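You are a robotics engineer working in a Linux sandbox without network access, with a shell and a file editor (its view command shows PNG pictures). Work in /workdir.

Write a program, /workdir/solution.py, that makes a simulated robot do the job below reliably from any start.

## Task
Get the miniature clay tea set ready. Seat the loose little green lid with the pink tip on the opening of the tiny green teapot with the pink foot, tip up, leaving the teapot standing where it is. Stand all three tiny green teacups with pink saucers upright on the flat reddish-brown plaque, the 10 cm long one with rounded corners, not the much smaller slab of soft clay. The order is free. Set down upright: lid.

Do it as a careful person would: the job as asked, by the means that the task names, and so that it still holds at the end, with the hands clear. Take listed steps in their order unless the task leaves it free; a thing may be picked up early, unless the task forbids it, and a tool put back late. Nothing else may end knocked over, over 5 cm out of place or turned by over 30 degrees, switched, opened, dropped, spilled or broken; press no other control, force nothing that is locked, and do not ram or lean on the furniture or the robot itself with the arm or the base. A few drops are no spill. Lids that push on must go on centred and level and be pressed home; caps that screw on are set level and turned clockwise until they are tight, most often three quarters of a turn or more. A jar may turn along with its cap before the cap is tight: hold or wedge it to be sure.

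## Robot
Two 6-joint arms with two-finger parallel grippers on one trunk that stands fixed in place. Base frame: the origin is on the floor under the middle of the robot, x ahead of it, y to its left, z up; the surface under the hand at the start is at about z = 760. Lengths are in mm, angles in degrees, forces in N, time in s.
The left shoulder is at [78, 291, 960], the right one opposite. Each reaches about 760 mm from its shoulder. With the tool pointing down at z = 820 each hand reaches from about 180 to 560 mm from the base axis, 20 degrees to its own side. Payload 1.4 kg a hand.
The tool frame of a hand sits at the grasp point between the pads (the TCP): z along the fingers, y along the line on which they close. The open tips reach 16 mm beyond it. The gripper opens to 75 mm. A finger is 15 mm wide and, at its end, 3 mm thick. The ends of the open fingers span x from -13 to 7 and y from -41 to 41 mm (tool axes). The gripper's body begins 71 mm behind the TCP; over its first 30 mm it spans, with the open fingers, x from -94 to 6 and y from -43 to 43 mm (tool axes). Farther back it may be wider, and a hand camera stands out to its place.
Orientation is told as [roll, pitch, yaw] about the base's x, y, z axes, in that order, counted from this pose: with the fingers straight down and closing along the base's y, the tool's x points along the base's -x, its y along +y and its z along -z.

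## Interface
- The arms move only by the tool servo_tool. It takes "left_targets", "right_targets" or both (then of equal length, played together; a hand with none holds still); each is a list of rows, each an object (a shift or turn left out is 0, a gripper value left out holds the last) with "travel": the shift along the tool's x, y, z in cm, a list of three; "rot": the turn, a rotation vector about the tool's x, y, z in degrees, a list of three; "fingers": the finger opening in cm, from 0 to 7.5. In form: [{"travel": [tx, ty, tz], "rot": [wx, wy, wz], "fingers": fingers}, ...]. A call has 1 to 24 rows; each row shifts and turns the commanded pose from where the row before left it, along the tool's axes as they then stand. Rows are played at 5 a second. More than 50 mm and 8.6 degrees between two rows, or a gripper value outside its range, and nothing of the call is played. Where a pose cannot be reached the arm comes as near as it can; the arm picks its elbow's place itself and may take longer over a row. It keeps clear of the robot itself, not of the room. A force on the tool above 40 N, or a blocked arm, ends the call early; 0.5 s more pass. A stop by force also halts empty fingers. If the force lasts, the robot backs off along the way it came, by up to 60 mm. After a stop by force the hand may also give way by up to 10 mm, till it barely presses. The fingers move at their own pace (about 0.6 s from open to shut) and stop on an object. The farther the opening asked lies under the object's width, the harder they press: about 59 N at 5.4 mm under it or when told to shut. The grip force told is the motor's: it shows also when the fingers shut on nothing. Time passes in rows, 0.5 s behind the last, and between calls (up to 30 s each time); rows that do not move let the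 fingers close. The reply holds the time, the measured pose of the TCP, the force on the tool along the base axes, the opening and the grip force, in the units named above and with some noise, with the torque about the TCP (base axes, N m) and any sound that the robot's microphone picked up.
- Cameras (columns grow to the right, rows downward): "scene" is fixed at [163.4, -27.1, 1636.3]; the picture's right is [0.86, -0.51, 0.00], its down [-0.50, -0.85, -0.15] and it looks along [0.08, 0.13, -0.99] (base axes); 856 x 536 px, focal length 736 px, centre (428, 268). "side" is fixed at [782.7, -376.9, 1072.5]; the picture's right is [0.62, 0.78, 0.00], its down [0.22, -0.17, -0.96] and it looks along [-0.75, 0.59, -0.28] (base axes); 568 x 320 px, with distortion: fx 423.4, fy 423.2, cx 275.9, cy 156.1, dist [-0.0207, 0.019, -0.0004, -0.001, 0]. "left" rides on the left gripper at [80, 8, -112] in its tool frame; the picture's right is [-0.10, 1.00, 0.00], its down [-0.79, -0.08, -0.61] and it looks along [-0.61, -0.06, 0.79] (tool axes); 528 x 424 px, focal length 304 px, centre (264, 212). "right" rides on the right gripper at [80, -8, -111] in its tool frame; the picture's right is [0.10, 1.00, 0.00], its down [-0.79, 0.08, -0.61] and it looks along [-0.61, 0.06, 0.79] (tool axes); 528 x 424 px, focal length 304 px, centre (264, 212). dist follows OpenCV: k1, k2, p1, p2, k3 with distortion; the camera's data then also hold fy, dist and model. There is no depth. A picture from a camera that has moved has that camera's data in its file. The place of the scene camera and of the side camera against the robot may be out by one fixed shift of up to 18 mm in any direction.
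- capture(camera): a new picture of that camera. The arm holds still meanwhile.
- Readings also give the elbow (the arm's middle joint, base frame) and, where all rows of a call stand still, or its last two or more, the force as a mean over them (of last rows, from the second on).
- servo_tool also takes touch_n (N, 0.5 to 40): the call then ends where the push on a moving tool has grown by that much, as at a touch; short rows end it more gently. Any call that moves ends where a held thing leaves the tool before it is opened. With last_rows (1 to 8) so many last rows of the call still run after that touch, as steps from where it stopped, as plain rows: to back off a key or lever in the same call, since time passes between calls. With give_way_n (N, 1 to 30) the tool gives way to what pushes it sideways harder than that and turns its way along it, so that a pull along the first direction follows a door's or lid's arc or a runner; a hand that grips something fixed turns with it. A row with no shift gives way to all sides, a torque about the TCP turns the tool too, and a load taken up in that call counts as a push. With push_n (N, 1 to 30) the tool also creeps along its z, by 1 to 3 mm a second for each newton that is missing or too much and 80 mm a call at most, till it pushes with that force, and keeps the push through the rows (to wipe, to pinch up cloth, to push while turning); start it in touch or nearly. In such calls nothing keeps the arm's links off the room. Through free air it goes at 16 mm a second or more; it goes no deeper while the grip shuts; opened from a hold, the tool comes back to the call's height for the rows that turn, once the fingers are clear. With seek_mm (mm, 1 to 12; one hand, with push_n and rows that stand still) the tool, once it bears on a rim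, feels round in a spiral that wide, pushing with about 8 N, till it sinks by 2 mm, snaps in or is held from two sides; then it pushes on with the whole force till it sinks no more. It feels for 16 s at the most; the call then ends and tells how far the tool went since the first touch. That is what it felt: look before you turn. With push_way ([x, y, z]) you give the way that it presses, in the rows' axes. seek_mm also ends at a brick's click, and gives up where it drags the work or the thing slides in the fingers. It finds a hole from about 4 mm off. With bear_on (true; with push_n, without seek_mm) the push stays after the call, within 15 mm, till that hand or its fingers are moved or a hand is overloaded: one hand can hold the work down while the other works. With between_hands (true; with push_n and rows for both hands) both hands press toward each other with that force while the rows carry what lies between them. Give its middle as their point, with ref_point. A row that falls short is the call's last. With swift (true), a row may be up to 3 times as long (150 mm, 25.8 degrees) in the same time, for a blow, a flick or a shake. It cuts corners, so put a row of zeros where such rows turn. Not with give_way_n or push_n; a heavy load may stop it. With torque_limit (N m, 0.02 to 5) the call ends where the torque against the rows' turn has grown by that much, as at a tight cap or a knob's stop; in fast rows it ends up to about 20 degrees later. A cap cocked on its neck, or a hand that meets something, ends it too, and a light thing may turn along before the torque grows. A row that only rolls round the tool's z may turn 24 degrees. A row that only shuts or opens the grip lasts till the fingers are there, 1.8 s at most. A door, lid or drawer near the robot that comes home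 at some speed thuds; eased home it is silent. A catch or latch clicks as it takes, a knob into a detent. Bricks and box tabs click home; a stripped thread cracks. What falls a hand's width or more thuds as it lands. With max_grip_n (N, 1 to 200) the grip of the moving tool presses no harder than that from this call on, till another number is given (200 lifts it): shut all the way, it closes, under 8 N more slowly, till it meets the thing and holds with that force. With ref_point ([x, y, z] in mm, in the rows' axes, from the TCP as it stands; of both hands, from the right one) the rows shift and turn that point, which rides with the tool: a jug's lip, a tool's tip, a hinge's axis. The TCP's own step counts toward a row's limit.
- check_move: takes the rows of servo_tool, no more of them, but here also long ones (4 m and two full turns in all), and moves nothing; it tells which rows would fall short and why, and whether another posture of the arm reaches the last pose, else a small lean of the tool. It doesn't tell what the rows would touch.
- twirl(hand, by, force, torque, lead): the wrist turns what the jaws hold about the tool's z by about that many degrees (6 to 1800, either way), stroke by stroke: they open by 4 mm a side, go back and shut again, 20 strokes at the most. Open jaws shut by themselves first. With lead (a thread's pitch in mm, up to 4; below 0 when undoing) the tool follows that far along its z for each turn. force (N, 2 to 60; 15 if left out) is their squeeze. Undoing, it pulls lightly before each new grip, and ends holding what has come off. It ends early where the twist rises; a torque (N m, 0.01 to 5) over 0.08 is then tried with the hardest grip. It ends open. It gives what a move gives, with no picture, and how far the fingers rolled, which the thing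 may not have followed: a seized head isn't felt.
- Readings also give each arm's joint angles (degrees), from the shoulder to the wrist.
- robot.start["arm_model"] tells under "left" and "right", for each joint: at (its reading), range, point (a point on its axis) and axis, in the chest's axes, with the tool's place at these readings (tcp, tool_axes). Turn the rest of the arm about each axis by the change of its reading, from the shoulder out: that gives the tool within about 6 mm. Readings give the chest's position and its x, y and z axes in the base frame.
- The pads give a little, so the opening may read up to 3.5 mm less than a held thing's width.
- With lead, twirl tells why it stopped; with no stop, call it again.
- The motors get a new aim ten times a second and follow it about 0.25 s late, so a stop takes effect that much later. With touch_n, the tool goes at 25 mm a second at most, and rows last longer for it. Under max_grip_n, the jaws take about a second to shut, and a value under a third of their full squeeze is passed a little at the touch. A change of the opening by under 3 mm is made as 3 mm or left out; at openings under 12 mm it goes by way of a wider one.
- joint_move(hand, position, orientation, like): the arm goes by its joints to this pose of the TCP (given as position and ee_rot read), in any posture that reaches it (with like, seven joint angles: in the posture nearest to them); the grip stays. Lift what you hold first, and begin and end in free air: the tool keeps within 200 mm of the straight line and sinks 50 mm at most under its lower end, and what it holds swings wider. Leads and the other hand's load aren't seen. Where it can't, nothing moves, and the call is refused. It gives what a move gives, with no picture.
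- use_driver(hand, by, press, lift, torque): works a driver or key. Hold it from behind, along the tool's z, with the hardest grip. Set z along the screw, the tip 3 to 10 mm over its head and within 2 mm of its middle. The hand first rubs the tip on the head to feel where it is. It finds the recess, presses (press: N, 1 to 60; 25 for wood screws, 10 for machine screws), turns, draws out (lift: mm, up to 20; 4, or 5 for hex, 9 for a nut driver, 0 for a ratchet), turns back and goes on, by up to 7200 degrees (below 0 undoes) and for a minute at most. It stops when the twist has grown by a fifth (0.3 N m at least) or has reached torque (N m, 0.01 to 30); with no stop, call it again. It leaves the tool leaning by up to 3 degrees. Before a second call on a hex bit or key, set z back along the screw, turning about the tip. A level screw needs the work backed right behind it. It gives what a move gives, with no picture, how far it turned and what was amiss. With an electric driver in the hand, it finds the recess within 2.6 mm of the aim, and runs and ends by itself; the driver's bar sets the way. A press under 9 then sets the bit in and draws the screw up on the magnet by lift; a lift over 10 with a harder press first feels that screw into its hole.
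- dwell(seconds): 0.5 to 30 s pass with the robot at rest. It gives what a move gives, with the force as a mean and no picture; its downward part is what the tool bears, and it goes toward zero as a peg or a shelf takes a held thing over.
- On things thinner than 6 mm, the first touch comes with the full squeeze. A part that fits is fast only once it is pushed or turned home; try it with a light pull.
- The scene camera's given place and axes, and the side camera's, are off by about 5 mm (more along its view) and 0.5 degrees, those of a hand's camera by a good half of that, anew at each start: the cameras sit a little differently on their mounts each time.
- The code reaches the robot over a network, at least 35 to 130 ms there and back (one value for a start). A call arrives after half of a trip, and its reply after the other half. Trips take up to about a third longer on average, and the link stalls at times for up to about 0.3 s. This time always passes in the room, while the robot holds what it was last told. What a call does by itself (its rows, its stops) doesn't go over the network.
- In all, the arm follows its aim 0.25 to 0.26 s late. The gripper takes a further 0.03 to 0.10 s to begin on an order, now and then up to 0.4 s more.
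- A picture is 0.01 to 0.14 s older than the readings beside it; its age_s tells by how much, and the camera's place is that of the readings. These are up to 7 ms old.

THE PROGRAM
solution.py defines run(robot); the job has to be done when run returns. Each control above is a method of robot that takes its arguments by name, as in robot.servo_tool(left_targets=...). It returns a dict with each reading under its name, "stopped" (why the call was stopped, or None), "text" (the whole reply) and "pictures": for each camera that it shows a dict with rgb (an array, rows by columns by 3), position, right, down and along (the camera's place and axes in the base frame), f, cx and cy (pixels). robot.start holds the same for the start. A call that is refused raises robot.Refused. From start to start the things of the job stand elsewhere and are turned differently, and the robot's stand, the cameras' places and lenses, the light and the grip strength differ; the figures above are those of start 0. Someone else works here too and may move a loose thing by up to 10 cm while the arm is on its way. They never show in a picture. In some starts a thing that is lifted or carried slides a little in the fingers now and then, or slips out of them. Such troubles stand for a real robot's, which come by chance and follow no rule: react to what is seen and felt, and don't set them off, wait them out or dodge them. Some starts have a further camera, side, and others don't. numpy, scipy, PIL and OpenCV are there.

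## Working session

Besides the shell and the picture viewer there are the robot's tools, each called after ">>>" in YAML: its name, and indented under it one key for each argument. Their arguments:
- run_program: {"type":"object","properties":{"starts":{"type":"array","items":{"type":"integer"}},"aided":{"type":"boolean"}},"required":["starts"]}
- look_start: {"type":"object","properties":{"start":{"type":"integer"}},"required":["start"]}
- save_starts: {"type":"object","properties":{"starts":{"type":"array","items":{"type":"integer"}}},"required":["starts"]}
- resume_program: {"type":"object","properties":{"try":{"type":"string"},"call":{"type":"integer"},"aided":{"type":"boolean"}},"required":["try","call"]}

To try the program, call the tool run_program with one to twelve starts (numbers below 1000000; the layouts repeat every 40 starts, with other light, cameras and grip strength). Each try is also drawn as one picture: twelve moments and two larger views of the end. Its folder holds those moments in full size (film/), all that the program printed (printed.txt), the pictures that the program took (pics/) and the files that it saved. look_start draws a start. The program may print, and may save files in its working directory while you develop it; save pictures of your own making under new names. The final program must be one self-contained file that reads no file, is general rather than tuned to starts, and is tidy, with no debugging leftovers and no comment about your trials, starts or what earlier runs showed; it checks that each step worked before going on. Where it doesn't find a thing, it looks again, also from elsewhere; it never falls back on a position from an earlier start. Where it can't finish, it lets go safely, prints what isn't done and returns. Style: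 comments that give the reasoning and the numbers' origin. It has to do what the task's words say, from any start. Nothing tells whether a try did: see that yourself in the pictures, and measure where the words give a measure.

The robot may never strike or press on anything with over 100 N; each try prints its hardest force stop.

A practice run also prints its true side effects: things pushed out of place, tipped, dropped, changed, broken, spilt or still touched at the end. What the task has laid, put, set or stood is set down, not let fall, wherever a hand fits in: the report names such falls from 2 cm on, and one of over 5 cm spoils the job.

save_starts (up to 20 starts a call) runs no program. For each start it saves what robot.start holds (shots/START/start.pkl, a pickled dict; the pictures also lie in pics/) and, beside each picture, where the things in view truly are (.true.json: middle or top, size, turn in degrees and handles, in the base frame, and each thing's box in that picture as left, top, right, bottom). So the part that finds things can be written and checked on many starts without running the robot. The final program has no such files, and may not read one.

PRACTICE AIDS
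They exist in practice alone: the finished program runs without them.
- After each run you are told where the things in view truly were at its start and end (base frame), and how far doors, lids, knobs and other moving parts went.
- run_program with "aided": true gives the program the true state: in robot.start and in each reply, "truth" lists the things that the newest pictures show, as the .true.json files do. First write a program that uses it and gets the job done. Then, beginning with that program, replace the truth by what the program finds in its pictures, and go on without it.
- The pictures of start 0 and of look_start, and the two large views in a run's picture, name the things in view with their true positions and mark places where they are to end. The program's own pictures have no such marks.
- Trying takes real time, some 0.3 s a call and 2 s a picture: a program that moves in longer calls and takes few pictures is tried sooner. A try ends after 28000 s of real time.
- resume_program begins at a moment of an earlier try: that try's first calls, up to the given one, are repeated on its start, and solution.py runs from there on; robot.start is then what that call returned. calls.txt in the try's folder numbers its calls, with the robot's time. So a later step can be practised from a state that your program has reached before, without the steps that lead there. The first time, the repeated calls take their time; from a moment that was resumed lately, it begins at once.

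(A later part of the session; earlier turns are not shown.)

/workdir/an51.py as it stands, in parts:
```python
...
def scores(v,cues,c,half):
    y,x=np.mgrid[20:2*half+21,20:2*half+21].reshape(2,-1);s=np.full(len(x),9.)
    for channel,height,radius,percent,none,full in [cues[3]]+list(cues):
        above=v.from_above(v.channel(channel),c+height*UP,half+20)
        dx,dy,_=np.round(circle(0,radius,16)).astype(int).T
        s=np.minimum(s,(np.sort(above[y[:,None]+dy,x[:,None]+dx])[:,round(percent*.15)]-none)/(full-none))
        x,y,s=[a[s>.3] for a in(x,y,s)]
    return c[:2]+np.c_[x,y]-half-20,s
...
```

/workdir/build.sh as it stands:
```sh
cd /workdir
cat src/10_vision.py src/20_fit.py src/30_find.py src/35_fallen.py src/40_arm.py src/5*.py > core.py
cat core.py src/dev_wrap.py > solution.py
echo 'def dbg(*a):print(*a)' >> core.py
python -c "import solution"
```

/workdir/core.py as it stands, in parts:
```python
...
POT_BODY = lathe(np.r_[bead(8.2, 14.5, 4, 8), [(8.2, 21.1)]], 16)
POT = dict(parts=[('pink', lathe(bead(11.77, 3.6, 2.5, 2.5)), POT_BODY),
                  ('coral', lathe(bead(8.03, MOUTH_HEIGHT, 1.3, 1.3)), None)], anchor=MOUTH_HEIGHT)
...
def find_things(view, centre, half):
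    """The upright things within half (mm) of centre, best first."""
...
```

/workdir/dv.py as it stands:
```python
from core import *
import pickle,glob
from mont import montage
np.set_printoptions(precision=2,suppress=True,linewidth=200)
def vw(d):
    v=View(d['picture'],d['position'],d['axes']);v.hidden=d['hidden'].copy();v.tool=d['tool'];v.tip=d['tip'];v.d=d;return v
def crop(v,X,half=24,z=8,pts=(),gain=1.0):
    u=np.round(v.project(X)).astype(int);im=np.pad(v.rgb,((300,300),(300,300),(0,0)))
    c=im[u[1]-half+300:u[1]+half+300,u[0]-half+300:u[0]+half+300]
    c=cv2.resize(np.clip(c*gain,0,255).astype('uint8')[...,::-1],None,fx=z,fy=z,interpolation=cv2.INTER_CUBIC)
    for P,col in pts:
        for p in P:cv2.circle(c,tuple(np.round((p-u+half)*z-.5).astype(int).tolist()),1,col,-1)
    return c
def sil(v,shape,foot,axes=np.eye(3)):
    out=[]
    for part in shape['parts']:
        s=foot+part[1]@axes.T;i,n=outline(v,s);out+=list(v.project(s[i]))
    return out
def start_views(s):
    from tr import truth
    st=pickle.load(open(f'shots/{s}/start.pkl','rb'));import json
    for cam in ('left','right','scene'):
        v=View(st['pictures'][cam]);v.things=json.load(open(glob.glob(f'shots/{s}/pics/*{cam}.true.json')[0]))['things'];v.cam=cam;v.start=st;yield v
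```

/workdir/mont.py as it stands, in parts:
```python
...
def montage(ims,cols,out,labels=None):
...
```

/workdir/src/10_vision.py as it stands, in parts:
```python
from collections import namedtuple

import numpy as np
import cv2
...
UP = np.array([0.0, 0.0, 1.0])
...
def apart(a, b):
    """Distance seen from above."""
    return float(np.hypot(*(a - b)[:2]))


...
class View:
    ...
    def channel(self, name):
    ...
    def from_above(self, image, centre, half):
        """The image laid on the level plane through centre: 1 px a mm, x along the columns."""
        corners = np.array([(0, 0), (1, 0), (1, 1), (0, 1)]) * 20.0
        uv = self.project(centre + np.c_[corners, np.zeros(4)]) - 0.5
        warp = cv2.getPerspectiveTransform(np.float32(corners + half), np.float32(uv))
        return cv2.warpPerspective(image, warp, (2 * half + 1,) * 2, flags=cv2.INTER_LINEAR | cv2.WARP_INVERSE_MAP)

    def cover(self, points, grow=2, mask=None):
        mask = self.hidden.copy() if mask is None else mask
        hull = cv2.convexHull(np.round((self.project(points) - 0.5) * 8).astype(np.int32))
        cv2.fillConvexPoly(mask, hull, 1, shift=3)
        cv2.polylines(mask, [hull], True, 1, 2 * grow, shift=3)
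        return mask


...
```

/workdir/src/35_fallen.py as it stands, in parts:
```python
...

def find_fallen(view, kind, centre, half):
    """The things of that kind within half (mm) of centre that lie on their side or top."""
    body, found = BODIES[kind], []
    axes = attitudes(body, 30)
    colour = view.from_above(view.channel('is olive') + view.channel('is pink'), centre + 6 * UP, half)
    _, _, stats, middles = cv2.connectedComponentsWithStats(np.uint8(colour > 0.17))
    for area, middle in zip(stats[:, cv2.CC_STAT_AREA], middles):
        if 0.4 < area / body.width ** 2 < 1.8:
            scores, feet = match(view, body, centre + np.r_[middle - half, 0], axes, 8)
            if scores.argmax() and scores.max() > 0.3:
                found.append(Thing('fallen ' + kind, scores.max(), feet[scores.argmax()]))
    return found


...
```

```bash
cd /workdir && for s in 61 63 66 72; do echo == $s; cut -c1-120 runs/034_start$s/dbg.txt | grep -v -E "straddle|press|slide|match|calib|plan |raw|stroke|detour" | head -32; done
```

```text
== 61
 16    51 shut 10.90 [ 2.53 -1.59  3.8 ]
 19    62 SETBACK dropped on purpose
 19    69    tilt teapot lid (441.0, 150.0, 765.0) 125
 19    69 strays [[451.0, 154.0]]
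 56   177 SETBACK no lid is to be seen
 56   180 strays [[451.0, 154.0]]
 73   215 SETBACK no lid is where it seemed to be
 73   219 strays [[451.0, 154.0]]
105   320 SETBACK no lid is to be seen
105   322 strays [[451.0, 154.0]]
122   358 SETBACK no lid is where it seemed to be
122   362 strays [[451.0, 154.0]]
150   456 SETBACK no lid is to be seen
150   459 strays [[451.0, 154.0]]
167   495 SETBACK no lid is where it seemed to be
167   499 strays [[451.0, 154.0]]
185   536 SETBACK no lid is where it seemed to be
185   541 strays [[451.0, 154.0]]
219   645 SETBACK no lid is to be seen
219   647 strays [[451.0, 154.0]]
236   683 SETBACK no lid is where it seemed to be
236   688 strays [[451.0, 154.0]]
253   723 SETBACK no lid is where it seemed to be
253   728 strays [[451.0, 154.0]]
289   842 SETBACK no lid is to be seen
289   845 strays [[451.0, 154.0]]
306   884 SETBACK no lid is where it seemed to be
306   888 strays [[451.0, 154.0]]
338   995 SETBACK no lid is to be seen
338   998 strays [[451.0, 154.0]]
== 63
 17    68 shut 10.80 [-0.2   1.17  2.74]
 20    81 SETBACK dropped on purpose
 20    89    tilt teapot lid (568.0, 82.0, 765.0) 125
 20    89 strays [[584.0, 74.0]]
 26   108 turn 118.00 -30.00 inf -32 -30.00 32 -22.50
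 26   108 SETBACK the toppled thing lies out of reach
 26   115 strays [[584.0, 74.0]]
 31   132 turn 118.00 -30.00 inf -32 -30.00 32 -15.00
 31   132 SETBACK the toppled thing lies out of reach
 31   140 strays [[584.0, 74.0]]
 36   157 turn 118.00 -30.00 inf -32 -30.00 32 -30.00
 36   157 SETBACK the toppled thing lies out of reach
 36   164 strays [[584.0, 74.0]]
 41   181 turn 118.00 -30.00 inf -32 -30.00 32 -37.50
 41   181 SETBACK the toppled thing lies out of reach
 41   188 strays [[584.0, 74.0]]
 46   205 turn 118.00 -30.00 inf -32 -30.00 32 -30.00
 46   205 SETBACK the toppled thing lies out of reach
 46   213 strays [[584.0, 74.0]]
 51   229 turn 118.00 -20.00 inf -32 -20.00 32 -30.00
 51   229 SETBACK the toppled thing lies out of reach
 51   236 strays [[584.0, 74.0]]
 57   254 turn 118.00 -30.00 inf -32 -30.00 32 -37.50
 57   254 SETBACK the toppled thing lies out of reach
 57   262 strays [[584.0, 74.0]]
 62   279 turn 118.00 -30.00 inf -32 -30.00 32 -37.50
 62   279 SETBACK the toppled thing lies out of reach
 62   286 strays [[584.0, 74.0]]
 67   303 turn 118.00 -30.00 inf -32 -30.00 32 -15.00
 67   303 SETBACK the toppled thing lies out of reach
 67   310 strays [[584.0, 74.0]]
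 72   327 turn 118.00 -20.00 inf -32 -20.00 32 -15.00
== 66
 17    58 shut 10.70 [-1.71 -0.32  2.83]
 20    72 SETBACK dropped on purpose
 20    78    tilt teapot lid (696.0, 350.0, 765.0) 115
 20    78 strays [[694.0, 345.0]]
 26    97 turn 118.00 20.00 inf -32 20.00 32 0.00
 26    97 SETBACK the toppled thing lies out of reach
 26   104 strays [[694.0, 345.0]]
 31   120 turn 118.00 20.00 inf -32 20.00 32 7.50
 31   120 SETBACK the toppled thing lies out of reach
 31   127 strays [[694.0, 345.0]]
 36   142 turn 118.00 20.00 inf -32 20.00 32 0.00
 36   142 SETBACK the toppled thing lies out of reach
 36   149 strays [[694.0, 345.0]]
 41   164 turn 118.00 10.00 inf -32 10.00 32 7.50
 41   164 SETBACK the toppled thing lies out of reach
 41   171 strays [[694.0, 345.0]]
 46   186 turn 118.00 10.00 inf -32 10.00 32 0.00
 46   186 SETBACK the toppled thing lies out of reach
 46   193 strays [[694.0, 345.0]]
 51   208 turn 118.00 10.00 inf -32 10.00 32 0.00
 51   208 SETBACK the toppled thing lies out of reach
 51   215 strays [[694.0, 345.0]]
 57   233 turn 118.00 20.00 inf -32 20.00 32 7.50
 57   233 SETBACK the toppled thing lies out of reach
 57   240 strays [[694.0, 345.0]]
 62   255 turn 118.00 20.00 inf -32 20.00 32 7.50
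 62   255 SETBACK the toppled thing lies out of reach
 62   262 strays [[694.0, 345.0]]
 67   278 turn 118.00 10.00 inf -32 10.00 32 0.00
 67   278 SETBACK the toppled thing lies out of reach
 67   285 strays [[694.0, 345.0]]
 72   300 turn 118.00 20.00 inf -32 20.00 32 7.50
== 72
 16    52 shut 10.80 [ 1.3  -0.45  2.73]
 19    66 SETBACK dropped on purpose
 19    72    tilt teapot lid (458.0, 200.0, 765.0) 115
 19    72 strays [[457.0, 207.0]]
 25    89 turn 118.00 20.00 44.68 -9 20.00 32 -82.50
 29   110 shut 10.60 [ 1.81  0.77 -1.95]
 29   133    tilt teapot lid (423.0, 175.0, 766.0) 55
 29   133 strays [[403.0, 238.0], [422.0, 214.0], [423.0, 185.0], [432.0, 223.0]]
 34   148 turn 54.00 -110.00 5.59 -32 -110.00 22.00 -67.50
 36   163    tilt teapot lid (427.0, 176.0, 767.0) 54
 38   170 shut 9.60 [ 1.36  1.24 -1.44]
 38   189    tilt teapot lid (391.0, 199.0, 766.0) 55
 38   189 strays [[390.0, 206.0], [403.0, 237.0], [422.0, 214.0], [432.0, 223.0]]
 43   204 turn 54.00 80.00 5.14 -27 80.00 27.00 -45.00
 47   225 shut 10.80 [ 0.04 -1.03 -2.48]
 47   247 strays [[366.0, 228.0], [403.0, 237.0], [422.0, 214.0], [432.0, 223.0]]
 53   272 shut 10.60 [-0.32 -0.53  3.14]
 56   284 SETBACK dropped on purpose
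 56   290    tilt teapot lid (445.0, 211.0, 765.0) 115
 56   290 strays [[403.0, 238.0], [422.0, 214.0], [432.0, 222.0]]
 62   306 turn 118.00 -170.00 36.97 32 10.00 -32 60.00
 63   310 SETBACK the toppled lid has moved
 63   316 strays [[403.0, 238.0], [422.0, 214.0], [432.0, 222.0], [452.0, 218.0]]
 68   330 turn 118.00 -170.00 36.69 32 10.00 -32 60.00
 69   333 SETBACK the toppled lid has moved
 69   339 strays [[403.0, 237.0], [422.0, 214.0], [432.0, 222.0]]
 75   356 turn 118.00 -170.00 36.56 32 10.00 -32 -67.50
 76   359 SETBACK the toppled lid has moved
 76   365 strays [[403.0, 237.0], [422.0, 214.0], [432.0, 222.0], [452.0, 218.0]]
 81   380 turn 118.00 -170.00 36.70 32 10.00 -32 60.00
 82   383 SETBACK the toppled lid has moved
 82   389 strays [[402.0, 236.0], [422.0, 214.0], [432.0, 222.0]]
```

```bash
cd /workdir && python - <<'E'
def sub(f,a,b):
    s=open(f).read(); assert s.count(a)==1,(f,a,s.count(a)); open(f,'w').write(s.replace(a,b))
F='src/35_fallen.py'
sub(F,'''def find_fallen(view''','''def without_pot(view, centre, half):
    """A copy of a view in which the teapot, if it stands within half (mm) of centre, counts as hidden."""
    view = copy(view)
    for thing in find_things(view, centre, half):
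        if thing.kind == 'pot':
            view.hidden = view.cover(thing.foot + POT['parts'][0][1], mask=view.cover(thing.foot + POT_BODY))
    return view


def find_fallen(view''')
sub(F,"colour = view.from_above(view.channel('is olive') + view.channel('is pink'), centre + 6 * UP, half)","colour = view.from_above((view.channel('is olive') + view.channel('is pink')) * (view.hidden == 0), centre + 6 * UP, half)")
sub(F,"if scores.argmax() and scores.max() > 0.3:","if scores.max() > 0.3:")
sub('src/10_vision.py',"from collections import namedtuple\n","from collections import namedtuple\nfrom copy import copy\n")
E
sh build.sh; cat > an54.py <<'E'
from dv import *
import sys
ims=[];lab=[];neg=[]
for f in sorted(glob.glob('runs/033*/log.pkl'))+['runs/034_start61/log.pkl','runs/034_start72/log.pkl']:
    L=pickle.load(open(f,'rb'))[:75];pot=lid=None
    for i,d in enumerate(L):
        for t in d['truth']:
            if t['name']=='clay teapot':pot=np.array(t['centre'])*[1,1,0]+[0,0,760]
            if t['name']=='clay teapot lid':lid=np.array(t['centre'])
        if d['tag'] not in('observe','visit','set_upright') or pot is None or apart(pot,d['tip'])>110 or d['arm']!='left':continue
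        v=without_pot(vw(d),pot,40);masked=v.hidden.sum()>d['hidden'].sum()
        T=[(round(t.score,2),round(apart(t.foot,pot)),round(apart(t.foot,lid))) for t in find_fallen(v,'lid',pot,60) if apart(t.foot,pot)<36]
        if '034' in f and lid[2]<770 and apart(lid,pot)<30:
            print(f[5:16],i,d['tag'],masked,T)
            if len(ims)<16 and i%2:
                c=crop(v,pot+10*UP,45,2,gain=1.3);ims.append(cv2.resize(c,(200,200)));lab.append('%s.%d'%(f[14:16],i))
        elif T:neg.append((T,f[5:16],i,masked))
print(neg);montage(ims,8,'v/a.png',lab)
E
python an54.py | sed 's/np.float[0-9]*//g'
```

```text
034_start61 19 observe True [((0.66), 23, 2)]
034_start61 20 observe True [((0.5), 19, 9)]
034_start61 21 observe True [((0.66), 24, 4)]
034_start61 22 visit False [((0.34), 29, 9)]
034_start61 23 observe True [((0.64), 24, 5)]
034_start61 24 visit False [((0.32), 28, 9)]
034_start61 25 observe True [((0.73), 25, 6)]
034_start61 26 visit False [((0.31), 29, 10)]
034_start61 27 observe True [((0.61), 25, 6)]
034_start61 28 visit False [((0.33), 28, 9)]
034_start61 29 observe True [((0.7), 24, 5)]
034_start61 30 visit False [((0.32), 28, 9)]
034_start61 31 observe True [((0.71), 24, 5)]
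034_start61 32 visit False [((0.32), 28, 9)]
034_start61 33 observe True [((0.68), 24, 5)]
034_start61 34 visit False []
034_start61 35 visit True [((0.56), 21, 8)]
034_start61 56 observe True [((0.65), 23, 2)]
034_start61 57 observe True [((0.6), 25, 5)]
034_start61 58 visit False [((0.42), 29, 10)]
034_start61 59 observe True [((0.72), 25, 6)]
034_start61 60 visit False [((0.32), 28, 8)]
034_start61 61 observe True [((0.7), 24, 5)]
034_start61 62 visit False [((0.33), 28, 9)]
034_start61 63 observe True [((0.68), 25, 5)]
034_start61 64 visit False [((0.34), 28, 9)]
034_start61 65 observe True [((0.64), 24, 4)]
034_start61 66 visit False [((0.32), 29, 9)]
034_start61 67 observe True [((0.7), 25, 6)]
034_start61 68 visit False [((0.32), 28, 9)]
034_start61 69 observe True [((0.66), 25, 6)]
034_start61 70 visit False [((0.34), 29, 10)]
034_start61 71 observe True [((0.67), 25, 6)]
034_start61 72 visit False [((0.33), 28, 9)]
034_start61 73 observe True [((0.63), 22, 1)]
034_start61 74 observe True [((0.67), 26, 6)]
034_start72 19 observe True [((0.82), 25, 2)]
034_start72 21 observe True [((0.86), 25, 1)]
034_start72 22 set_upright True [((0.7), 29, 4)]
034_start72 23 set_upright True [((0.77), 26, 0)]
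034_start72 24 set_upright True [((0.89), 23, 4)]
034_start72 25 set_upright True [((0.85), 23, 6)]
034_start72 26 set_upright True [((0.81), 23, 6)]
034_start72 56 observe True [((0.75), 23, 2)]
034_start72 57 observe True [((0.61), 22, 2)]
034_start72 58 observe True [((0.74), 24, 4)]
034_start72 59 set_upright True [((0.75), 26, 5)]
034_start72 60 set_upright True [((0.71), 24, 3)]
034_start72 61 set_upright True [((0.79), 20, 1)]
034_start72 62 set_upright True [((0.55), 18, 6)]
034_start72 63 observe True [((0.72), 23, 2)]
034_start72 64 observe True [((0.75), 23, 2)]
034_start72 65 set_upright False []
034_start72 66 set_upright True [((0.7), 24, 3)]
034_start72 67 set_upright True [((0.78), 21, 1)]
034_start72 68 set_upright True [((0.59), 18, 5)]
034_start72 69 observe True [((0.75), 23, 2)]
034_start72 70 observe True [((0.73), 23, 2)]
034_start72 71 observe True [((0.72), 24, 3)]
034_start72 72 set_upright True [((0.68), 26, 5)]
034_start72 73 set_upright True [((0.73), 24, 3)]
034_start72 74 set_upright True [((0.81), 20, 1)]
[([((0.37), 14, 16)], '033_start63', 27, np.False_), ([((0.95), 33, 5)], '034_start72', 27, np.True_), ([((0.76), 36, 3)], '034_start72', 30, np.True_), ([((0.75), 36, 2)], '034_start72', 38, np.True_), ([((0.79), 36, 0)], '034_start72', 39, np.True_), ([((0.63), 35, 5)], '034_start72', 40, np.True_), ([((0.78), 35, 1)], '034_start72', 41, np.True_)]
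```

View /workdir/v/a.png

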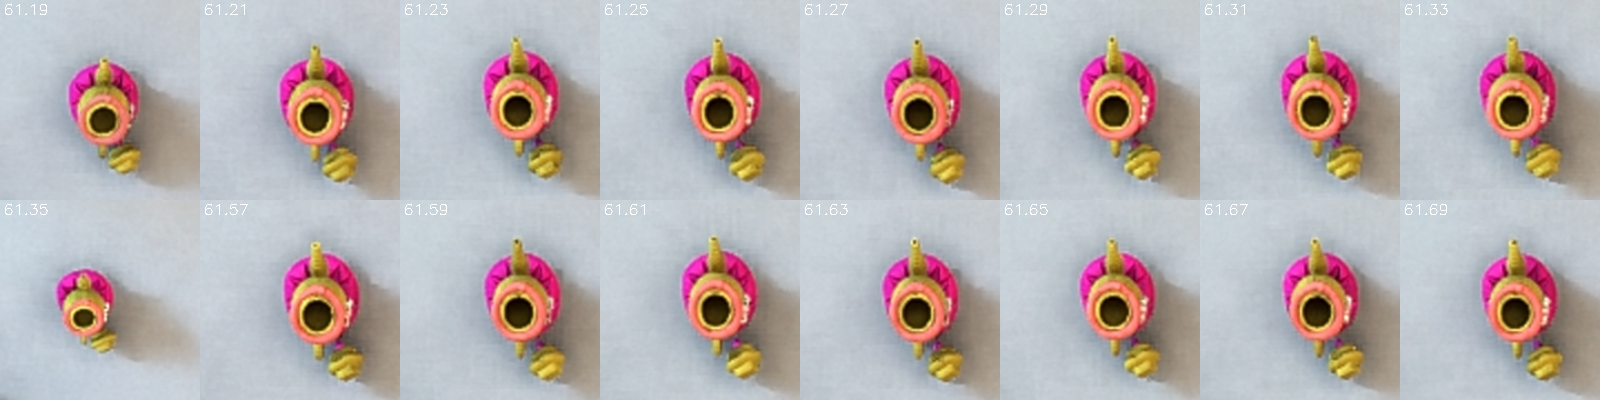

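```bash
cd /workdir && cat build.sh && wc -l src/*.py && cat src/50_job.py
```

```text
cd /workdir
cat src/10_vision.py src/20_fit.py src/30_find.py src/35_fallen.py src/40_arm.py src/5*.py > core.py
cat core.py src/dev_wrap.py > solution.py
echo 'def dbg(*a):print(*a)' >> core.py
python -c "import solution"
  151 src/10_vision.py
  178 src/20_fit.py
   92 src/30_find.py
   81 src/35_fallen.py
  258 src/40_arm.py
  610 src/50_job.py
   20 src/dev_close.py
   17 src/dev_cock.py
   46 src/dev_collect.py
   25 src/dev_creep.py
   45 src/dev_cups.py
   42 src/dev_drop.py
   86 src/dev_exp.py
   22 src/dev_joint.py
   15 src/dev_over.py
   20 src/dev_probe.py
   29 src/dev_prof.py
   18 src/dev_slip.py
   24 src/dev_stroke.py
   39 src/dev_wrap.py
 1818 total


MIDDLE = np.array([400, 0, TABLE])
HOVER = np.array([15.0, 0.0, 110.0])
FIRST_STATIONS = [(x, y) for y in (-150, 150) for x in (260, 370, 480)]
MORE_STATIONS = [(x, y) for y in (-320, -10, 10, 320) for x in (230, 320, 420, 530)]
GAP = 24.0
SQUEEZE = 20
EMPTY = 0.8
SPOTS = np.array([(-28, 9, 0), (0, -9, 0), (28, 9, 0), (-28, -12, 0), (0, 12, 0), (28, -12, 0)], float)
HAND = np.array([(x, side * (GAP / 2 + thick), 16 - d) for d, thick in ((10, 8), (25, 12), (40, 18), (55, 26), (70, 34), (87, 36))
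                 for side in (-1, 0, 1) for x in np.linspace(9, -8 - 1.05 * d, 2 + d // 25)]) - TIP
LIDS, CUPS = ('lid', 'fallen lid'), ('cup', 'fallen cup')
LEANS = (-8, -4, 0, 4, 8, 12, 16, 20, 25, 30)
YAWS = np.arange(-105, 106, 7.5)
Load = namedtuple('Load', 'kind foot axes width origin')


class Job:
    def __init__(self, robot):
        self.robot = robot
        self.arms = [Arm(robot, 'left'), Arm(robot, 'right')]
        self.arm = None
        self.leads = []
        self.plaque = None
        self.load = None
        self.handled = []
        self.first_scene, self.strays = None, []

    def take(self, arm):
        """Makes this the arm at work, with the other one out of its way."""
        if arm is not self.arm:
            for other in self.arms:
                if other is not arm:
                    other.park()
            self.arm = arm
        if not arm.calibrated and self.plaque:
            self.calibrate()

    def calibrate(self):
        arm = self.arm
        arm.calibrated = True
        for height in (110, 80):
            arm.fly(*arm.easy_pose(self.plaque[0], np.array([20, 0, height])) or (arm.tip, arm.axes), fingers=75)
            picture = arm.look().picture
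            camera, share = fit_mount(picture, arm.camera_axes, arm.camera_told, arm.width)
            if share > 0.6:
                arm.camera = camera
            view = arm.view_of(picture)
            plaque = find_plaque(view, self.plaque[0], 150)
            if plaque:
                self.plaque = plaque
                _, _, tilt, share = fit_slab(view, PLAQUE, *plaque, tilt_weight=0.05)
                if share > 0.55:
                    arm.lean -= arm.heading(arm.tcp, arm.read_axes).T @ turn_of(tilt)
        dbg('calibrated', arm.name, arm.lean, share)  # dev

    def observe(self, point):
        """Looks down at a point from a safe height, and notes all that is seen."""
        point = np.r_[point[:2], TABLE]
        for arm in sorted(self.arms, key=lambda arm: (abs(arm.bearing(point)) > 75, apart(point, arm.pivots[0]) > 610, arm is not self.arm)):
            if arm.easy_pose(point, HOVER):
                self.take(arm)
                arm.fly(*arm.easy_pose(point, HOVER))
                return self.note_view(arm.look())
        raise Setback('out of reach')

    def note_view(self, view):
        centre = view.at_height(view.centre - (0, 60), TABLE)
        view.plaque, view.things = find_plaque(view, centre, 220), []
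        for thing in find_things(view, centre, 220):
            if thing.kind == 'cup':
                raised = level(view, thing.foot, CUP_RIM, TABLE + 6)
                if self.over_plaque(raised, view.plaque, 9) if view.plaque else is_on_red(view, thing.foot):
                    thing = Thing('placed cup', thing.score, raised)
            view.things.append(thing)
        view.things += self.fallen_things(view, centre)
        self.leads = view.things + [lead for lead in self.leads if all(apart(lead.foot, thing.foot) > 15 for thing in view.things)]
        self.plaque = view.plaque or self.plaque
        self.arm.views.append(view)
        return view

    def fallen_things(self, view, centre):
        """Toppled things look much like other bits of clay, so only those count that lie where one has
        been handled, or where the scene camera has seen something new.  They are likelier if the spot
        was bare before."""
        things = []
        for kind in {kind for kind, _ in self.handled}:
            for thing in find_fallen(view, kind, centre, 220):
                away = min(apart(thing.foot, point) for other, point in self.handled if other == kind)
                new = any(apart(thing.foot, stray) < 45 for stray in self.strays)
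                if (away < 20 or new) and all(apart(thing.foot, other.foot) > 12 for other in view.things):
                    bare = away < 20 or self.crowding(circle(thing.foot, 4)) < 18
                    things.append(thing._replace(score=0.8 * thing.score - away / 300 - 0.5 * (not bare)))
        return things

    def scene(self):
        """The scene camera's view, with both hands out of the way."""
        for arm in self.arms:
            arm.park()
        return View(self.robot.capture(camera='scene')['pictures']['scene'])

    def look_for_strays(self):
        """Notes where the thing that was handled last may have got to."""
        kind, point = self.handled[-1]
        self.strays = [spot - 6 * UP for spot in new_spots(self.first_scene, self.scene()) if apart(spot, point) < 300]
        dbg('strays', np.array(self.strays)[..., :2].round().tolist())  # dev
        self.leads += [Thing('fallen ' + kind, -0.2 - apart(spot, point) / 300, spot) for spot in self.strays + [point]]

    def visit(self, station):
        self.take(self.arms[int(station[1] < 0)])
        pose = self.arm.easy_pose(np.r_[station, CRUISE + 10])
        if pose:
            self.arm.fly(*pose, fingers=75)
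            self.note_view(self.arm.look())

    def survey(self):
        self.first_scene = self.scene()
        self.plaque = find_plaque(self.first_scene, MIDDLE, 350)
        for station in FIRST_STATIONS:
            self.visit(station)

    def search(self, found, near):
        """Looks from one station after the other, the nearest first, until found() holds."""
        for station in sorted(FIRST_STATIONS + MORE_STATIONS, key=lambda s: np.hypot(*(near[:2] - s))):
            if found():
                break
            self.visit(station)
        return found()

    def lead_on(self, kinds, near=MIDDLE):
        """The likeliest place of a thing of these kinds."""
        leads = self.search(lambda: [lead for lead in self.leads if lead.kind in kinds], near)
        if not leads:
            raise Setback('no %s is to be seen' % kinds[0])
        return max(leads, key=lambda lead: lead.score)

    def locate(self, *kinds):
        """Brings a hand over a thing of these kinds.  Returns the view and the thing."""
        lead = self.lead_on(kinds)
        for _ in range(8):
            self.leads = [other for other in self.leads if other.kind not in kinds or apart(other.foot, lead.foot) > 25]
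            view = self.observe(lead.foot)
            near = [thing for thing in view.things if thing.kind in kinds and apart(thing.foot, lead.foot) < 35]
            if near:
                return view, max(near, key=lambda thing: thing.score - apart(thing.foot, lead.foot) / 50)
            lead = self.lead_on(kinds, lead.foot)
        raise Setback('no %s is where it seemed to be' % kinds[0])

    def crowding(self, points):
        """How many of these points no picture has shown to be free."""
        points = points[points[:, 2] < TABLE + 100]
        for view in self.arm.views:
            free = view.values('open', points) > 0
            if view.plaque:
                free |= self.over_plaque(view.at_height(view.project(points), TABLE + 6), view.plaque, 0)
            points = points[~free]
        return len(points)

    @staticmethod
    def over_plaque(points, plaque, margin):
        return (abs((points - plaque[0]) @ turn([0, 0, plaque[1]]))[..., :2] < np.array([50, 35]) - margin).all(-1)

    def pose_cost(self, arm, tip, lean, yaw, careful=True):
        """What speaks against working in a pose: a twisted wrist, a straight elbow, things in the hand's way."""
        axes = tool_axes(0, -lean, yaw)
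        cost = arm.strain(tip, axes) + ((yaw - arm.bearing(tip)) / 60) ** 2
        if cost == np.inf or not arm.reaches(tip + 35 * UP, axes):
            return np.inf
        return cost + (0.3 * self.crowding(tip + HAND @ axes.T) if careful else 0)

    def choose_arm(self, source, target):
        """The arm that does a transfer with more ease; a change of arms costs a little."""
        def cost(arm):
            ends = min(sum(min(self.pose_cost(arm, tip, lean, yaw, False) for yaw in YAWS[::4]) for tip in (source, target))
                       + ((lean - 4) / 7) ** 2 for lean in LEANS)
            return ends + sum((arm.bearing(tip) / 70) ** 4 for tip in (source, target)) + (arm is not self.arm)

        return min(self.arms, key=cost)

    def plan(self, source, target, usual_lean, grip_cost=lambda yaw: 0.0):
        """The tool's axes at both ends of a transfer.  The lean is the same at both ends."""
        options = []
        for lean in LEANS:
            a, first = min((self.pose_cost(self.arm, source, lean, yaw) + grip_cost(yaw), yaw) for yaw in YAWS)
            b, second = min((self.pose_cost(self.arm, target, lean, yaw), yaw) for yaw in YAWS)
            options.append((a + b + ((lean - 4) / usual_lean) ** 2, lean, first, second))
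        cost, lean, first, second = min(options)
        dbg('plan', self.arm.name, cost, lean, first, second)  # dev
        if cost == np.inf:
            raise Setback('out of reach')
        return tool_axes(0, -lean, first), tool_axes(0, -lean, second)

    def close_look(self, kind, foot, within):
        view = self.arm.look()
        near = [thing.foot for thing in find_things(view, foot, within) if thing.kind == kind]
        if not near:
            raise Setback('the %s is no longer there' % kind)
        return view, min(near, key=lambda other: apart(other, foot))

    def fit(self, view, shape, foot, least=0.35, **options):
        foot, share = fit_round(view, shape, foot, **options)
        if share < least:
            raise Setback('the outline does not fit (%.2f)' % share)
        return foot

    def straddle(self, find, foot, heights, shift=np.zeros(3)):
        """Sets the open fingertips on both sides of a thing whose floor is known.  heights are the least,
        the wanted and the greatest height of their edge at the thing's axis."""
        def height(tip):
            return (tip - foot) @ arm.axes[:, 2] / arm.axes[2, 2]

        def in_place():
            dbg('straddle', count, arm.tip - foot - shift, height(arm.tip))  # dev
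            return apart(arm.tip, foot + shift) < 2.5 and least < height(arm.tip) < greatest

        arm = self.arm
        least, wanted, greatest = heights
        end, aim_axes = arm.aim_for(foot + shift + (wanted - height(foot + shift)) * UP), arm.aim_axes
        for count in range(10):
            lag = arm.stroke(end, aim_axes, 22)
            if lag > arm.trail[2] + 10:
                raise Setback('something is in the way of the fingers')
            above = height(arm.tip) - wanted
            dbg('   raw', above)  # dev
            for _ in range(6):
                if height(arm.tip) > greatest and apart(arm.tip, foot + shift) < 3:
                    arm.nudge(-0.7 * UP)
            arm.relax()
            if count % 3 == 0 or in_place():
                view = arm.look()
                foot = find(view, foot)
                if in_place():
                    return view, foot
            end = end + max(0.4, 0.9 / (1 + count / 2)) * np.r_[(foot + shift - arm.tip)[:2], -above]
        raise Setback('the fingers do not get into place')

    def shut_on(self, kind, foot, least, most):
        arm = self.arm
        arm.grip(0, SQUEEZE)
        dbg('shut', arm.width, arm.tip - foot)  # dev
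        if not least < arm.width < most:
            width = arm.width
            arm.grip(20)
            raise Setback('the grip is %.1f mm wide' % width)
        self.load = Load(kind, arm.axes.T @ (foot - arm.tip), arm.axes.T, arm.width, (foot, arm.axes))

    @property
    def held(self):
        """The foot of the thing in the hand."""
        return self.arm.tip + self.arm.axes @ self.load.foot

    def check_hold(self):
        if self.arm.width < EMPTY:
            raise Setback('it slipped out')

    def carry(self, foot, axes):
        """Carries the load, low, until its foot is at that point."""
        arm = self.arm
        tip = foot - axes @ self.load.foot
        if not arm.reaches(tip, axes):
            raise Setback('out of reach')
        arm.nudge((foot[2] + 5 - self.held[2]) * UP, step=8)
        self.check_hold()
        arm.go(tip, axes, 15, lambda way: self.crowding(np.concatenate([point + circle(-4 * UP, 14, 6) for point, _ in way])), rest=1)
        self.check_hold()

    def set_down(self, foot):
        self.arm.touch(self.arm.tip + foot - self.held)
        self.let_go()

    def let_go(self):
        arm = self.arm
        arm.grip(max(arm.width + 10, 16))
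        self.forget_load()
        arm.nudge(36 * UP, step=6)

    def forget_load(self):
        """Notes where the load has left the hand, in case it has toppled there."""
        point, self.load = self.load and (self.load.kind, self.held), None
        if point:
            self.handled.append(point)

    def recover(self):
        """Puts back what the hand still holds, lifts the hand clear and looks where things have got to."""
        arm = self.arm
        arm.relax()
        if self.load and arm.width > EMPTY:
            foot, axes = self.load.origin
            self.carry(foot + 34 * UP, axes)
            self.set_down(foot)
        self.forget_load()
        if arm.tip[2] < TABLE + 60:
            arm.go(*arm.over(arm.tip, arm.axes, arm.tip[2] + 50), 8, fingers=max(arm.width, GAP))
        if self.handled:
            self.look_for_strays()

    def feel_floor(self, spot):
        """Height of the surface at a bare spot, felt with shut fingers."""
        arm = self.arm
        arm.nudge(spot + 28 * UP - arm.tip, step=8)
        arm.touch(spot)
        floor = arm.floor
        dbg('floor', floor - spot[2])  # dev
        arm.nudge(34 * UP, step=8)
        return floor

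    def pick_cup(self, foot, axes, gap, shift, on_tray):
        def find(view, foot):
            foot = next((thing.foot for thing in find_things(view, foot, 8) if thing.kind == 'cup'), foot)
            return level(view, self.fit(view, CUP, foot, 0.2, fixed_range=True, search=3), CUP_RIM, foot[2])

        arm = self.arm
        self.handled.append(('cup', foot))
        arm.fly(foot + 55 * UP, axes, fingers=0)
        view, foot = self.close_look('cup', foot + 4 * on_tray * UP, 25)
        spot = bare_spot(view, 'wood' if on_tray else 'plain', 0.6, foot, 19 if on_tray else 25)
        if spot is None:
            raise Setback('there is no bare spot near the cup')
        foot = level(view, foot, CUP_RIM, self.feel_floor(spot))
        arm.nudge(foot + 30 * UP - arm.tip, step=8, fingers=gap, rest=1)
        view, foot = self.close_look('cup', foot, 15)
        view, foot = self.straddle(find, find(view, foot), (4.0, 5.8, 7.2), shift)
        self.shut_on('cup', foot, 6, 17)

    def move_cup(self, placed):
        centre, yaw = self.plaque
        spots = centre + SPOTS @ turn([0, 0, yaw]).T
        spot = spots[np.argmax([min([30] + [apart(spot, foot) for foot in placed]) for spot in spots])] + 6 * UP
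        arm = self.choose_arm(self.lead_on(CUPS).foot + 8 * UP, spot + 6 * UP)
        if arm is not self.arm:
            self.take(arm)
            spot = spot + self.look_at_plaque().plaque[0] - centre
        view, cup = self.locate(*CUPS)
        if cup.kind != 'cup':
            return self.set_upright('cup', cup.foot)
        handle = handle_direction(view, cup.foot)
        normal, gap = nearest_wall(view, cup.foot)
        beside, inside = 0 < gap < 20, -19 < gap <= 0

        def grip_cost(yaw):
            ahead, across, _ = normal @ turn([0, 0, yaw])
            return 5 * np.sin(np.radians(yaw - handle)) ** 4 + (100 * beside + 2 * inside) * across ** 2 - beside * ahead

        pick, place = self.plan(cup.foot + 8 * UP, spot + 6 * UP, 8, grip_cost)
        dbg('cup', cup.foot, handle, normal, gap)  # dev
        wide = abs(turn([0, 0, handle])[:, 0] @ pick[:, 1]) > 0.6
        self.pick_cup(cup.foot, pick, 26 if wide else 20, 2 * beside * normal, gap <= 0)
        self.leads = [lead for lead in self.leads if apart(lead.foot, cup.foot) > 20]
        self.carry(spot + 26 * UP - 14 * unit(place[:, 0] * [1, 1, 0]), place)
        spot = bare_spot(self.arm.look(), 'is red', 0.17, spot, 15)
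        if spot is None:
            raise Setback('the plaque is no longer there')
        dbg('spot', spot - self.held)  # dev
        self.carry(spot + 20 * UP, place)
        self.set_down(spot)

    def plan_turn(self, centre, axis, spot):
        """The tool's axes for gripping a toppled thing across its widest disc, and for setting it down
        turned towards upright."""
        arm, tilt = self.arm, np.degrees(np.arccos(axis[2]))
        azimuth = np.degrees(np.arctan2(axis[1], axis[0]))
        ways = [(azimuth, -1), (azimuth + 180, 1)] if tilt < 170 else [(yaw, sign) for yaw in YAWS[::2] for sign in (-1, 1)]
        options = []
        for sign in (-1, 1):
            for first in (32, 27, 18, 9, 0):
                second = max(first - tilt, -32)
                a, start = min((self.pose_cost(arm, centre, sign * first, (yaw + 180) % 360 - 180), yaw) for yaw, way in ways if way == sign)
                b, end = min((self.pose_cost(arm, spot, sign * second, yaw) + min(9, self.pose_cost(arm, spot, sign * 32, yaw)) / 2, yaw) for yaw in YAWS)
                cost = a + b + 2 * sign + 0.5 * (tilt - first + second) + (first ** 2 + second ** 2) / 400
                options.append((cost, sign * first, start, sign * second, end))
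        cost, first, start, second, end = min(options)
        dbg('turn', tilt, azimuth, cost, first, start, second, end)  # dev
        if cost == np.inf:
            raise Setback('the toppled thing lies out of reach')
        return tool_axes(0, -first, start), tool_axes(0, -second, end)

    def set_upright(self, kind, foot):
        """Turns a toppled thing towards upright, by as much as the hand can lean to both sides, and sets
        it on the bare table.  From a tilt of under 45 degrees it settles on its base; from more, it
        comes to rest in the next posture, and is taken again."""
        def find(view, foot, reach=5):
            scores, feet = match(view, body, foot, [axis], reach)
            dbg('match', scores[0], feet[0] - foot)  # dev
            if scores[0] < 0.15:
                raise Setback('the toppled %s has moved' % kind)
            return feet[0]

        arm, body = self.arm, BODIES[kind]
        self.leads = [lead for lead in self.leads if apart(lead.foot, foot) > 15]
        self.handled.append((kind, foot))
        easy = foot + np.clip(330 - apart(foot, arm.pivots[0]), -70, 70) * turn([0, 0, arm.bearing(foot)])[:, 0]
        spot = bare_spot(arm.views[-1], 'plain', 0.6, easy, 30)
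        if spot is None:
            raise Setback('there is no bare spot near the toppled %s' % kind)
        axes, scores = attitudes(body, 10), 0
        for yaw in (-70, 0, 70):
            pose = arm.easy_pose(foot, 55 * UP, np.clip(arm.bearing(foot) + yaw, -100, 100))
            if pose:
                arm.fly(*pose, fingers=body.width + 13)
                scores = scores + match(arm.look(), body, foot, axes, 14)[0]
        axis = axes[np.argmax(scores)]
        if axis[2] == 1:
            raise Setback('the %s is not toppled' % kind)
        height = resting_height(body, axis)
        pick, place = self.plan_turn(foot + height * UP, axis, spot + 6 * UP)
        arm.fly(foot + 45 * UP, pick)
        foot = find(arm.look(), foot, 22)
        arm.nudge(foot + 27 * UP - arm.tip, step=5)
        foot = find(arm.look(), foot, 12)
        arm.touch(foot + 7 * UP)
        view = arm.look()
        foot = find(view, level(view, foot, 6, arm.floor), 8)
        _, foot = self.straddle(find, foot, (height - 5, height - 2.2, height - 1.2), 2.5 * pick[:, 2] * [1, 1, 0])
        self.shut_on(kind, foot + height * UP, 0.55 * body.width, body.width + 4)
        self.carry(spot + 28 * UP, place)
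        self.set_down(spot + 7 * UP)
        self.look_for_strays()

    def look_at_plaque(self):
        if not self.plaque or not self.observe(self.plaque[0]).plaque:
            near, self.plaque = self.plaque[0] if self.plaque else MIDDLE, None
            if not self.search(lambda: self.plaque, near) or not self.observe(self.plaque[0]).plaque:
                raise Setback('the plaque is not to be seen')
        return self.arm.views[-1]

    def cups_left(self):
        """What is still to do about the cups, or None."""
        placed = [thing.foot for thing in self.look_at_plaque().things if thing.kind == 'placed cup']
        dbg('placed', len(placed))  # dev
        return None if len(placed) >= 3 else lambda: self.move_cup(placed)

    def tip_offset(self, view, foot, up=UP):
        """How far (px) the lid's pink tip shows from where it would on a lid with this foot and axis."""
        point = foot + LID_TIP * up
        uv, strength = spot(view, 'pink', point, 4, 1.5)
        return uv - view.project(point), strength

    def pick_lid(self, foot, axes):
        def find(view, foot):
            return level(view, self.fit(view, LID, foot), LID['anchor'], foot[2])

        arm = self.arm
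        self.handled.append(('lid', foot))
        arm.fly(foot + 42 * UP, axes, fingers=GAP)
        view, foot = self.close_look('lid', foot, 25)
        foot = self.fit(view, LID, foot)
        arm.nudge(foot + 22 * UP - arm.tip, step=5)
        view, foot = self.close_look('lid', foot, 12)
        foot = self.fit(view, LID, foot)
        arm.touch(foot + UP)
        view = arm.look()
        foot = find(view, level(view, foot, LID['anchor'], arm.floor))
        view, foot = self.straddle(find, foot, (2.5, 3.2, 3.6))
        self.lid_tip = self.tip_offset(view, foot)[0]
        self.shut_on('lid', foot, 10.2, 11.8)
        view = arm.look()
        uv = view.project(foot + LID_TIP * UP) + self.tip_offset(view, foot)[0] - self.lid_tip
        foot = view.at_height(uv, foot[2] + LID_TIP) - LID_TIP * UP
        self.load = self.load._replace(foot=arm.axes.T @ (foot - arm.tip))

    def look_past_lid(self):
        """A view in which the lid in the hand is marked as hiding what is behind it."""
        self.check_hold()
        view = self.arm.look()
        axes = self.arm.axes @ self.load.axes
        offset, strength = self.tip_offset(view, self.held, axes[:, 2])
        slide = (offset - self.lid_tip) / view.scale(self.held)
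        dbg('slide', slide, strength, self.arm.width)  # dev
        if np.linalg.norm(slide) > 1.2:
            raise Setback('the lid has slid in the fingers')
        view.cover(self.held + LID['parts'][0][1] @ axes.T, mask=view.hidden)
        return view

    def seat_lid(self, pot, axes):
        arm = self.arm
        ahead, across, mouth = unit(-axes[:, 0] * [1, 1, 0]), axes[:, 1], MOUTH_HEIGHT * UP
        for _ in range(3):
            self.carry(pot + mouth + 10 * ahead + 17 * UP, axes)
            view = self.look_past_lid()
            pots = [thing.foot for thing in find_things(view, pot, 130) if thing.kind == 'pot']
            if not pots:
                raise Setback('the teapot is no longer there')
            shift, pot = apart(pot, pots[0]), pots[0]
            if shift < 15:
                break
        pot = self.fit(view, POT, pot)
        end, aim_axes = pot + mouth + 8 * ahead + 3 * UP + arm.tcp - self.held, arm.aim_axes
        free_lag = arm.stroke(end, aim_axes, 18)
        view = self.look_past_lid()
        pot = self.fit(view, POT, pot)
        pot = self.fit(view, MOUTH, pot, fixed_range=True, search=0)
        shape = imprint(view, POT, pot)
        goal = 2.7 * across
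        end = end + pot + mouth + goal - self.held - 2.5 * UP
        grid = np.c_[np.mgrid[-2:2.01:0.1, -2:2.01:0.1].reshape(2, -1).T, np.zeros(41 * 41)]
        belief = np.exp(-(grid ** 2).sum(1) / (2 * 0.6 ** 2))
        lip_felt = False
        for count in range(16):
            lag = arm.stroke(end, aim_axes, 24)
            arm.press(free_lag, 1.5)
            view = self.look_past_lid()
            seen = self.fit(view, shape, pot, fixed_range=True)
            resting = level(view, seen, MOUTH_HEIGHT, self.held[2] - MOUTH_HEIGHT)
            if not lip_felt and abs((self.held - resting) @ across) > 1.2 and apart(self.held, resting) < 6:
                lip_felt = True
                dbg('lip', resting[2] - pot[2])  # dev
                end = end + (resting - pot) * UP
                pot = resting
            pot = level(view, seen, MOUTH_HEIGHT, pot[2])
            offset = self.held - pot - mouth
            dbg('stroke', count, goal[:2], offset, lag, pot)  # dev
            if lip_felt and np.hypot(*offset[:2]) < 1.8 and offset[2] < -0.6:
                dbg('pushed', offset[2], self.load.foot)  # dev
                arm.relax()
                return self.let_go()
            belief *= 1 - 0.7 * np.exp(-((grid - offset)[:, :2] ** 2).sum(1) / (2 * 0.4 ** 2))
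            miss = (goal - offset) * [1, 1, 0]
            aim = grid[belief.argmax()] if lip_felt else goal
            end, goal = end + aim - goal + (0.7 if count < 2 else 0.5) * miss, aim
        raise Setback('the lid does not go in')

    def lid_sits(self, pot):
        """Whether the lid's tip stands over the middle of the teapot, seen from close by."""
        arm = self.arm
        arm.fly(*arm.easy_pose(pot, 70 * UP, arm.bearing(pot)) or (arm.tip, arm.axes))
        view, pot = self.close_look('pot', pot, 30)
        foot = self.fit(view, CLOSED_POT, pot, 0.25, fixed_range=True) + SEAT * UP
        off = np.linalg.norm(self.tip_offset(view, foot)[0]) / view.scale(foot)
        dbg('sits', off)  # dev
        return off < 1.9

    def move_lid(self, pot):
        arm = self.choose_arm(self.lead_on(LIDS).foot + 3 * UP, pot + 25 * UP)
        if arm is not self.arm:
            self.take(arm)
            pot = self.locate('pot')[1].foot
        lid = self.locate(*LIDS)[1]
        if lid.kind != 'lid':
            return self.set_upright('lid', lid.foot)
        pick, place = self.plan(lid.foot + 3 * UP, pot + 25 * UP, 5)
        self.pick_lid(lid.foot, pick)
        self.seat_lid(pot, place)

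    def free_lid(self, pot):
        """Takes a lid that sits askew off the teapot and sets it on the table."""
        def find(view, foot):
            return level(view, self.fit(view, CLOSED_POT, foot, 0.2, fixed_range=True), MOUTH_HEIGHT, foot[2])

        arm = self.arm
        axes = self.plan(pot + 25 * UP, pot + 25 * UP, 5)[0]
        arm.fly(pot + 70 * UP, axes, fingers=0)
        view, pot = self.close_look('pot', pot, 25)
        spot = bare_spot(view, 'plain', 0.6, pot, 32)
        if spot is None:
            raise Setback('there is no bare spot near the teapot')
        spot[2] = self.feel_floor(spot)
        pot = level(view, pot, MOUTH_HEIGHT, spot[2])
        arm.nudge(pot + 50 * UP - arm.tip, step=8, fingers=GAP, rest=1)
        view, pot = self.close_look('pot', pot, 15)
        view, pot = self.straddle(find, find(view, pot), (23.2, 24.2, 25.0))
        self.shut_on('lid', pot + MOUTH_HEIGHT * UP, 6, 13)
        self.load = self.load._replace(origin=(spot, axes))
        self.carry(spot + 38 * UP, axes)
        self.set_down(spot)
        self.look_for_strays()

    def lid_left(self):
        """What is still to do about the lid, or None."""
        pot = self.lead_on(['pot'])
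        self.take(min(self.arms, key=lambda arm: apart(pot.foot, arm.pivots[0])))
        view, pot = self.locate('pot')
        if np.median(view.values('dark', circle(pot.foot + MOUTH_HEIGHT * UP, 2))) > -70:
            return lambda: self.move_lid(pot.foot)
        return None if self.lid_sits(pot.foot) else lambda: self.free_lid(pot.foot)

    def attempt(self, step):
        """Takes a step and gives its result.  After a setback it puts the hand in order and gives False."""
        for action in (step, self.recover, self.recover, self.give_up):
            try:
                result = action()
                return result if action is step else False
            except (Setback, self.robot.Refused, ValueError, cv2.error) as setback:
                dbg('SETBACK', setback)  # dev
        return False

    def give_up(self):
        """Sets the load down right under the hand."""
        if self.load:
            self.set_down(np.r_[self.held[:2], TABLE + 10])

    def persist(self, work_left, tries):
        """Looks what is left of a task and does that, until nothing is left.  Tells whether it got there."""
        for tried in range(tries + 1):
            work = self.attempt(work_left)
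            if work is None:
                return True
            if work and tried < tries:
                self.attempt(work)
        return False


def run(robot):
    job = Job(robot)
    job.attempt(job.survey)
    for _ in range(2):
        lid, cups = job.persist(job.lid_left, 7), job.persist(job.cups_left, 12)
    for arm in job.arms:
        job.attempt(arm.park)
    print('lid', lid, 'cups', cups)
```

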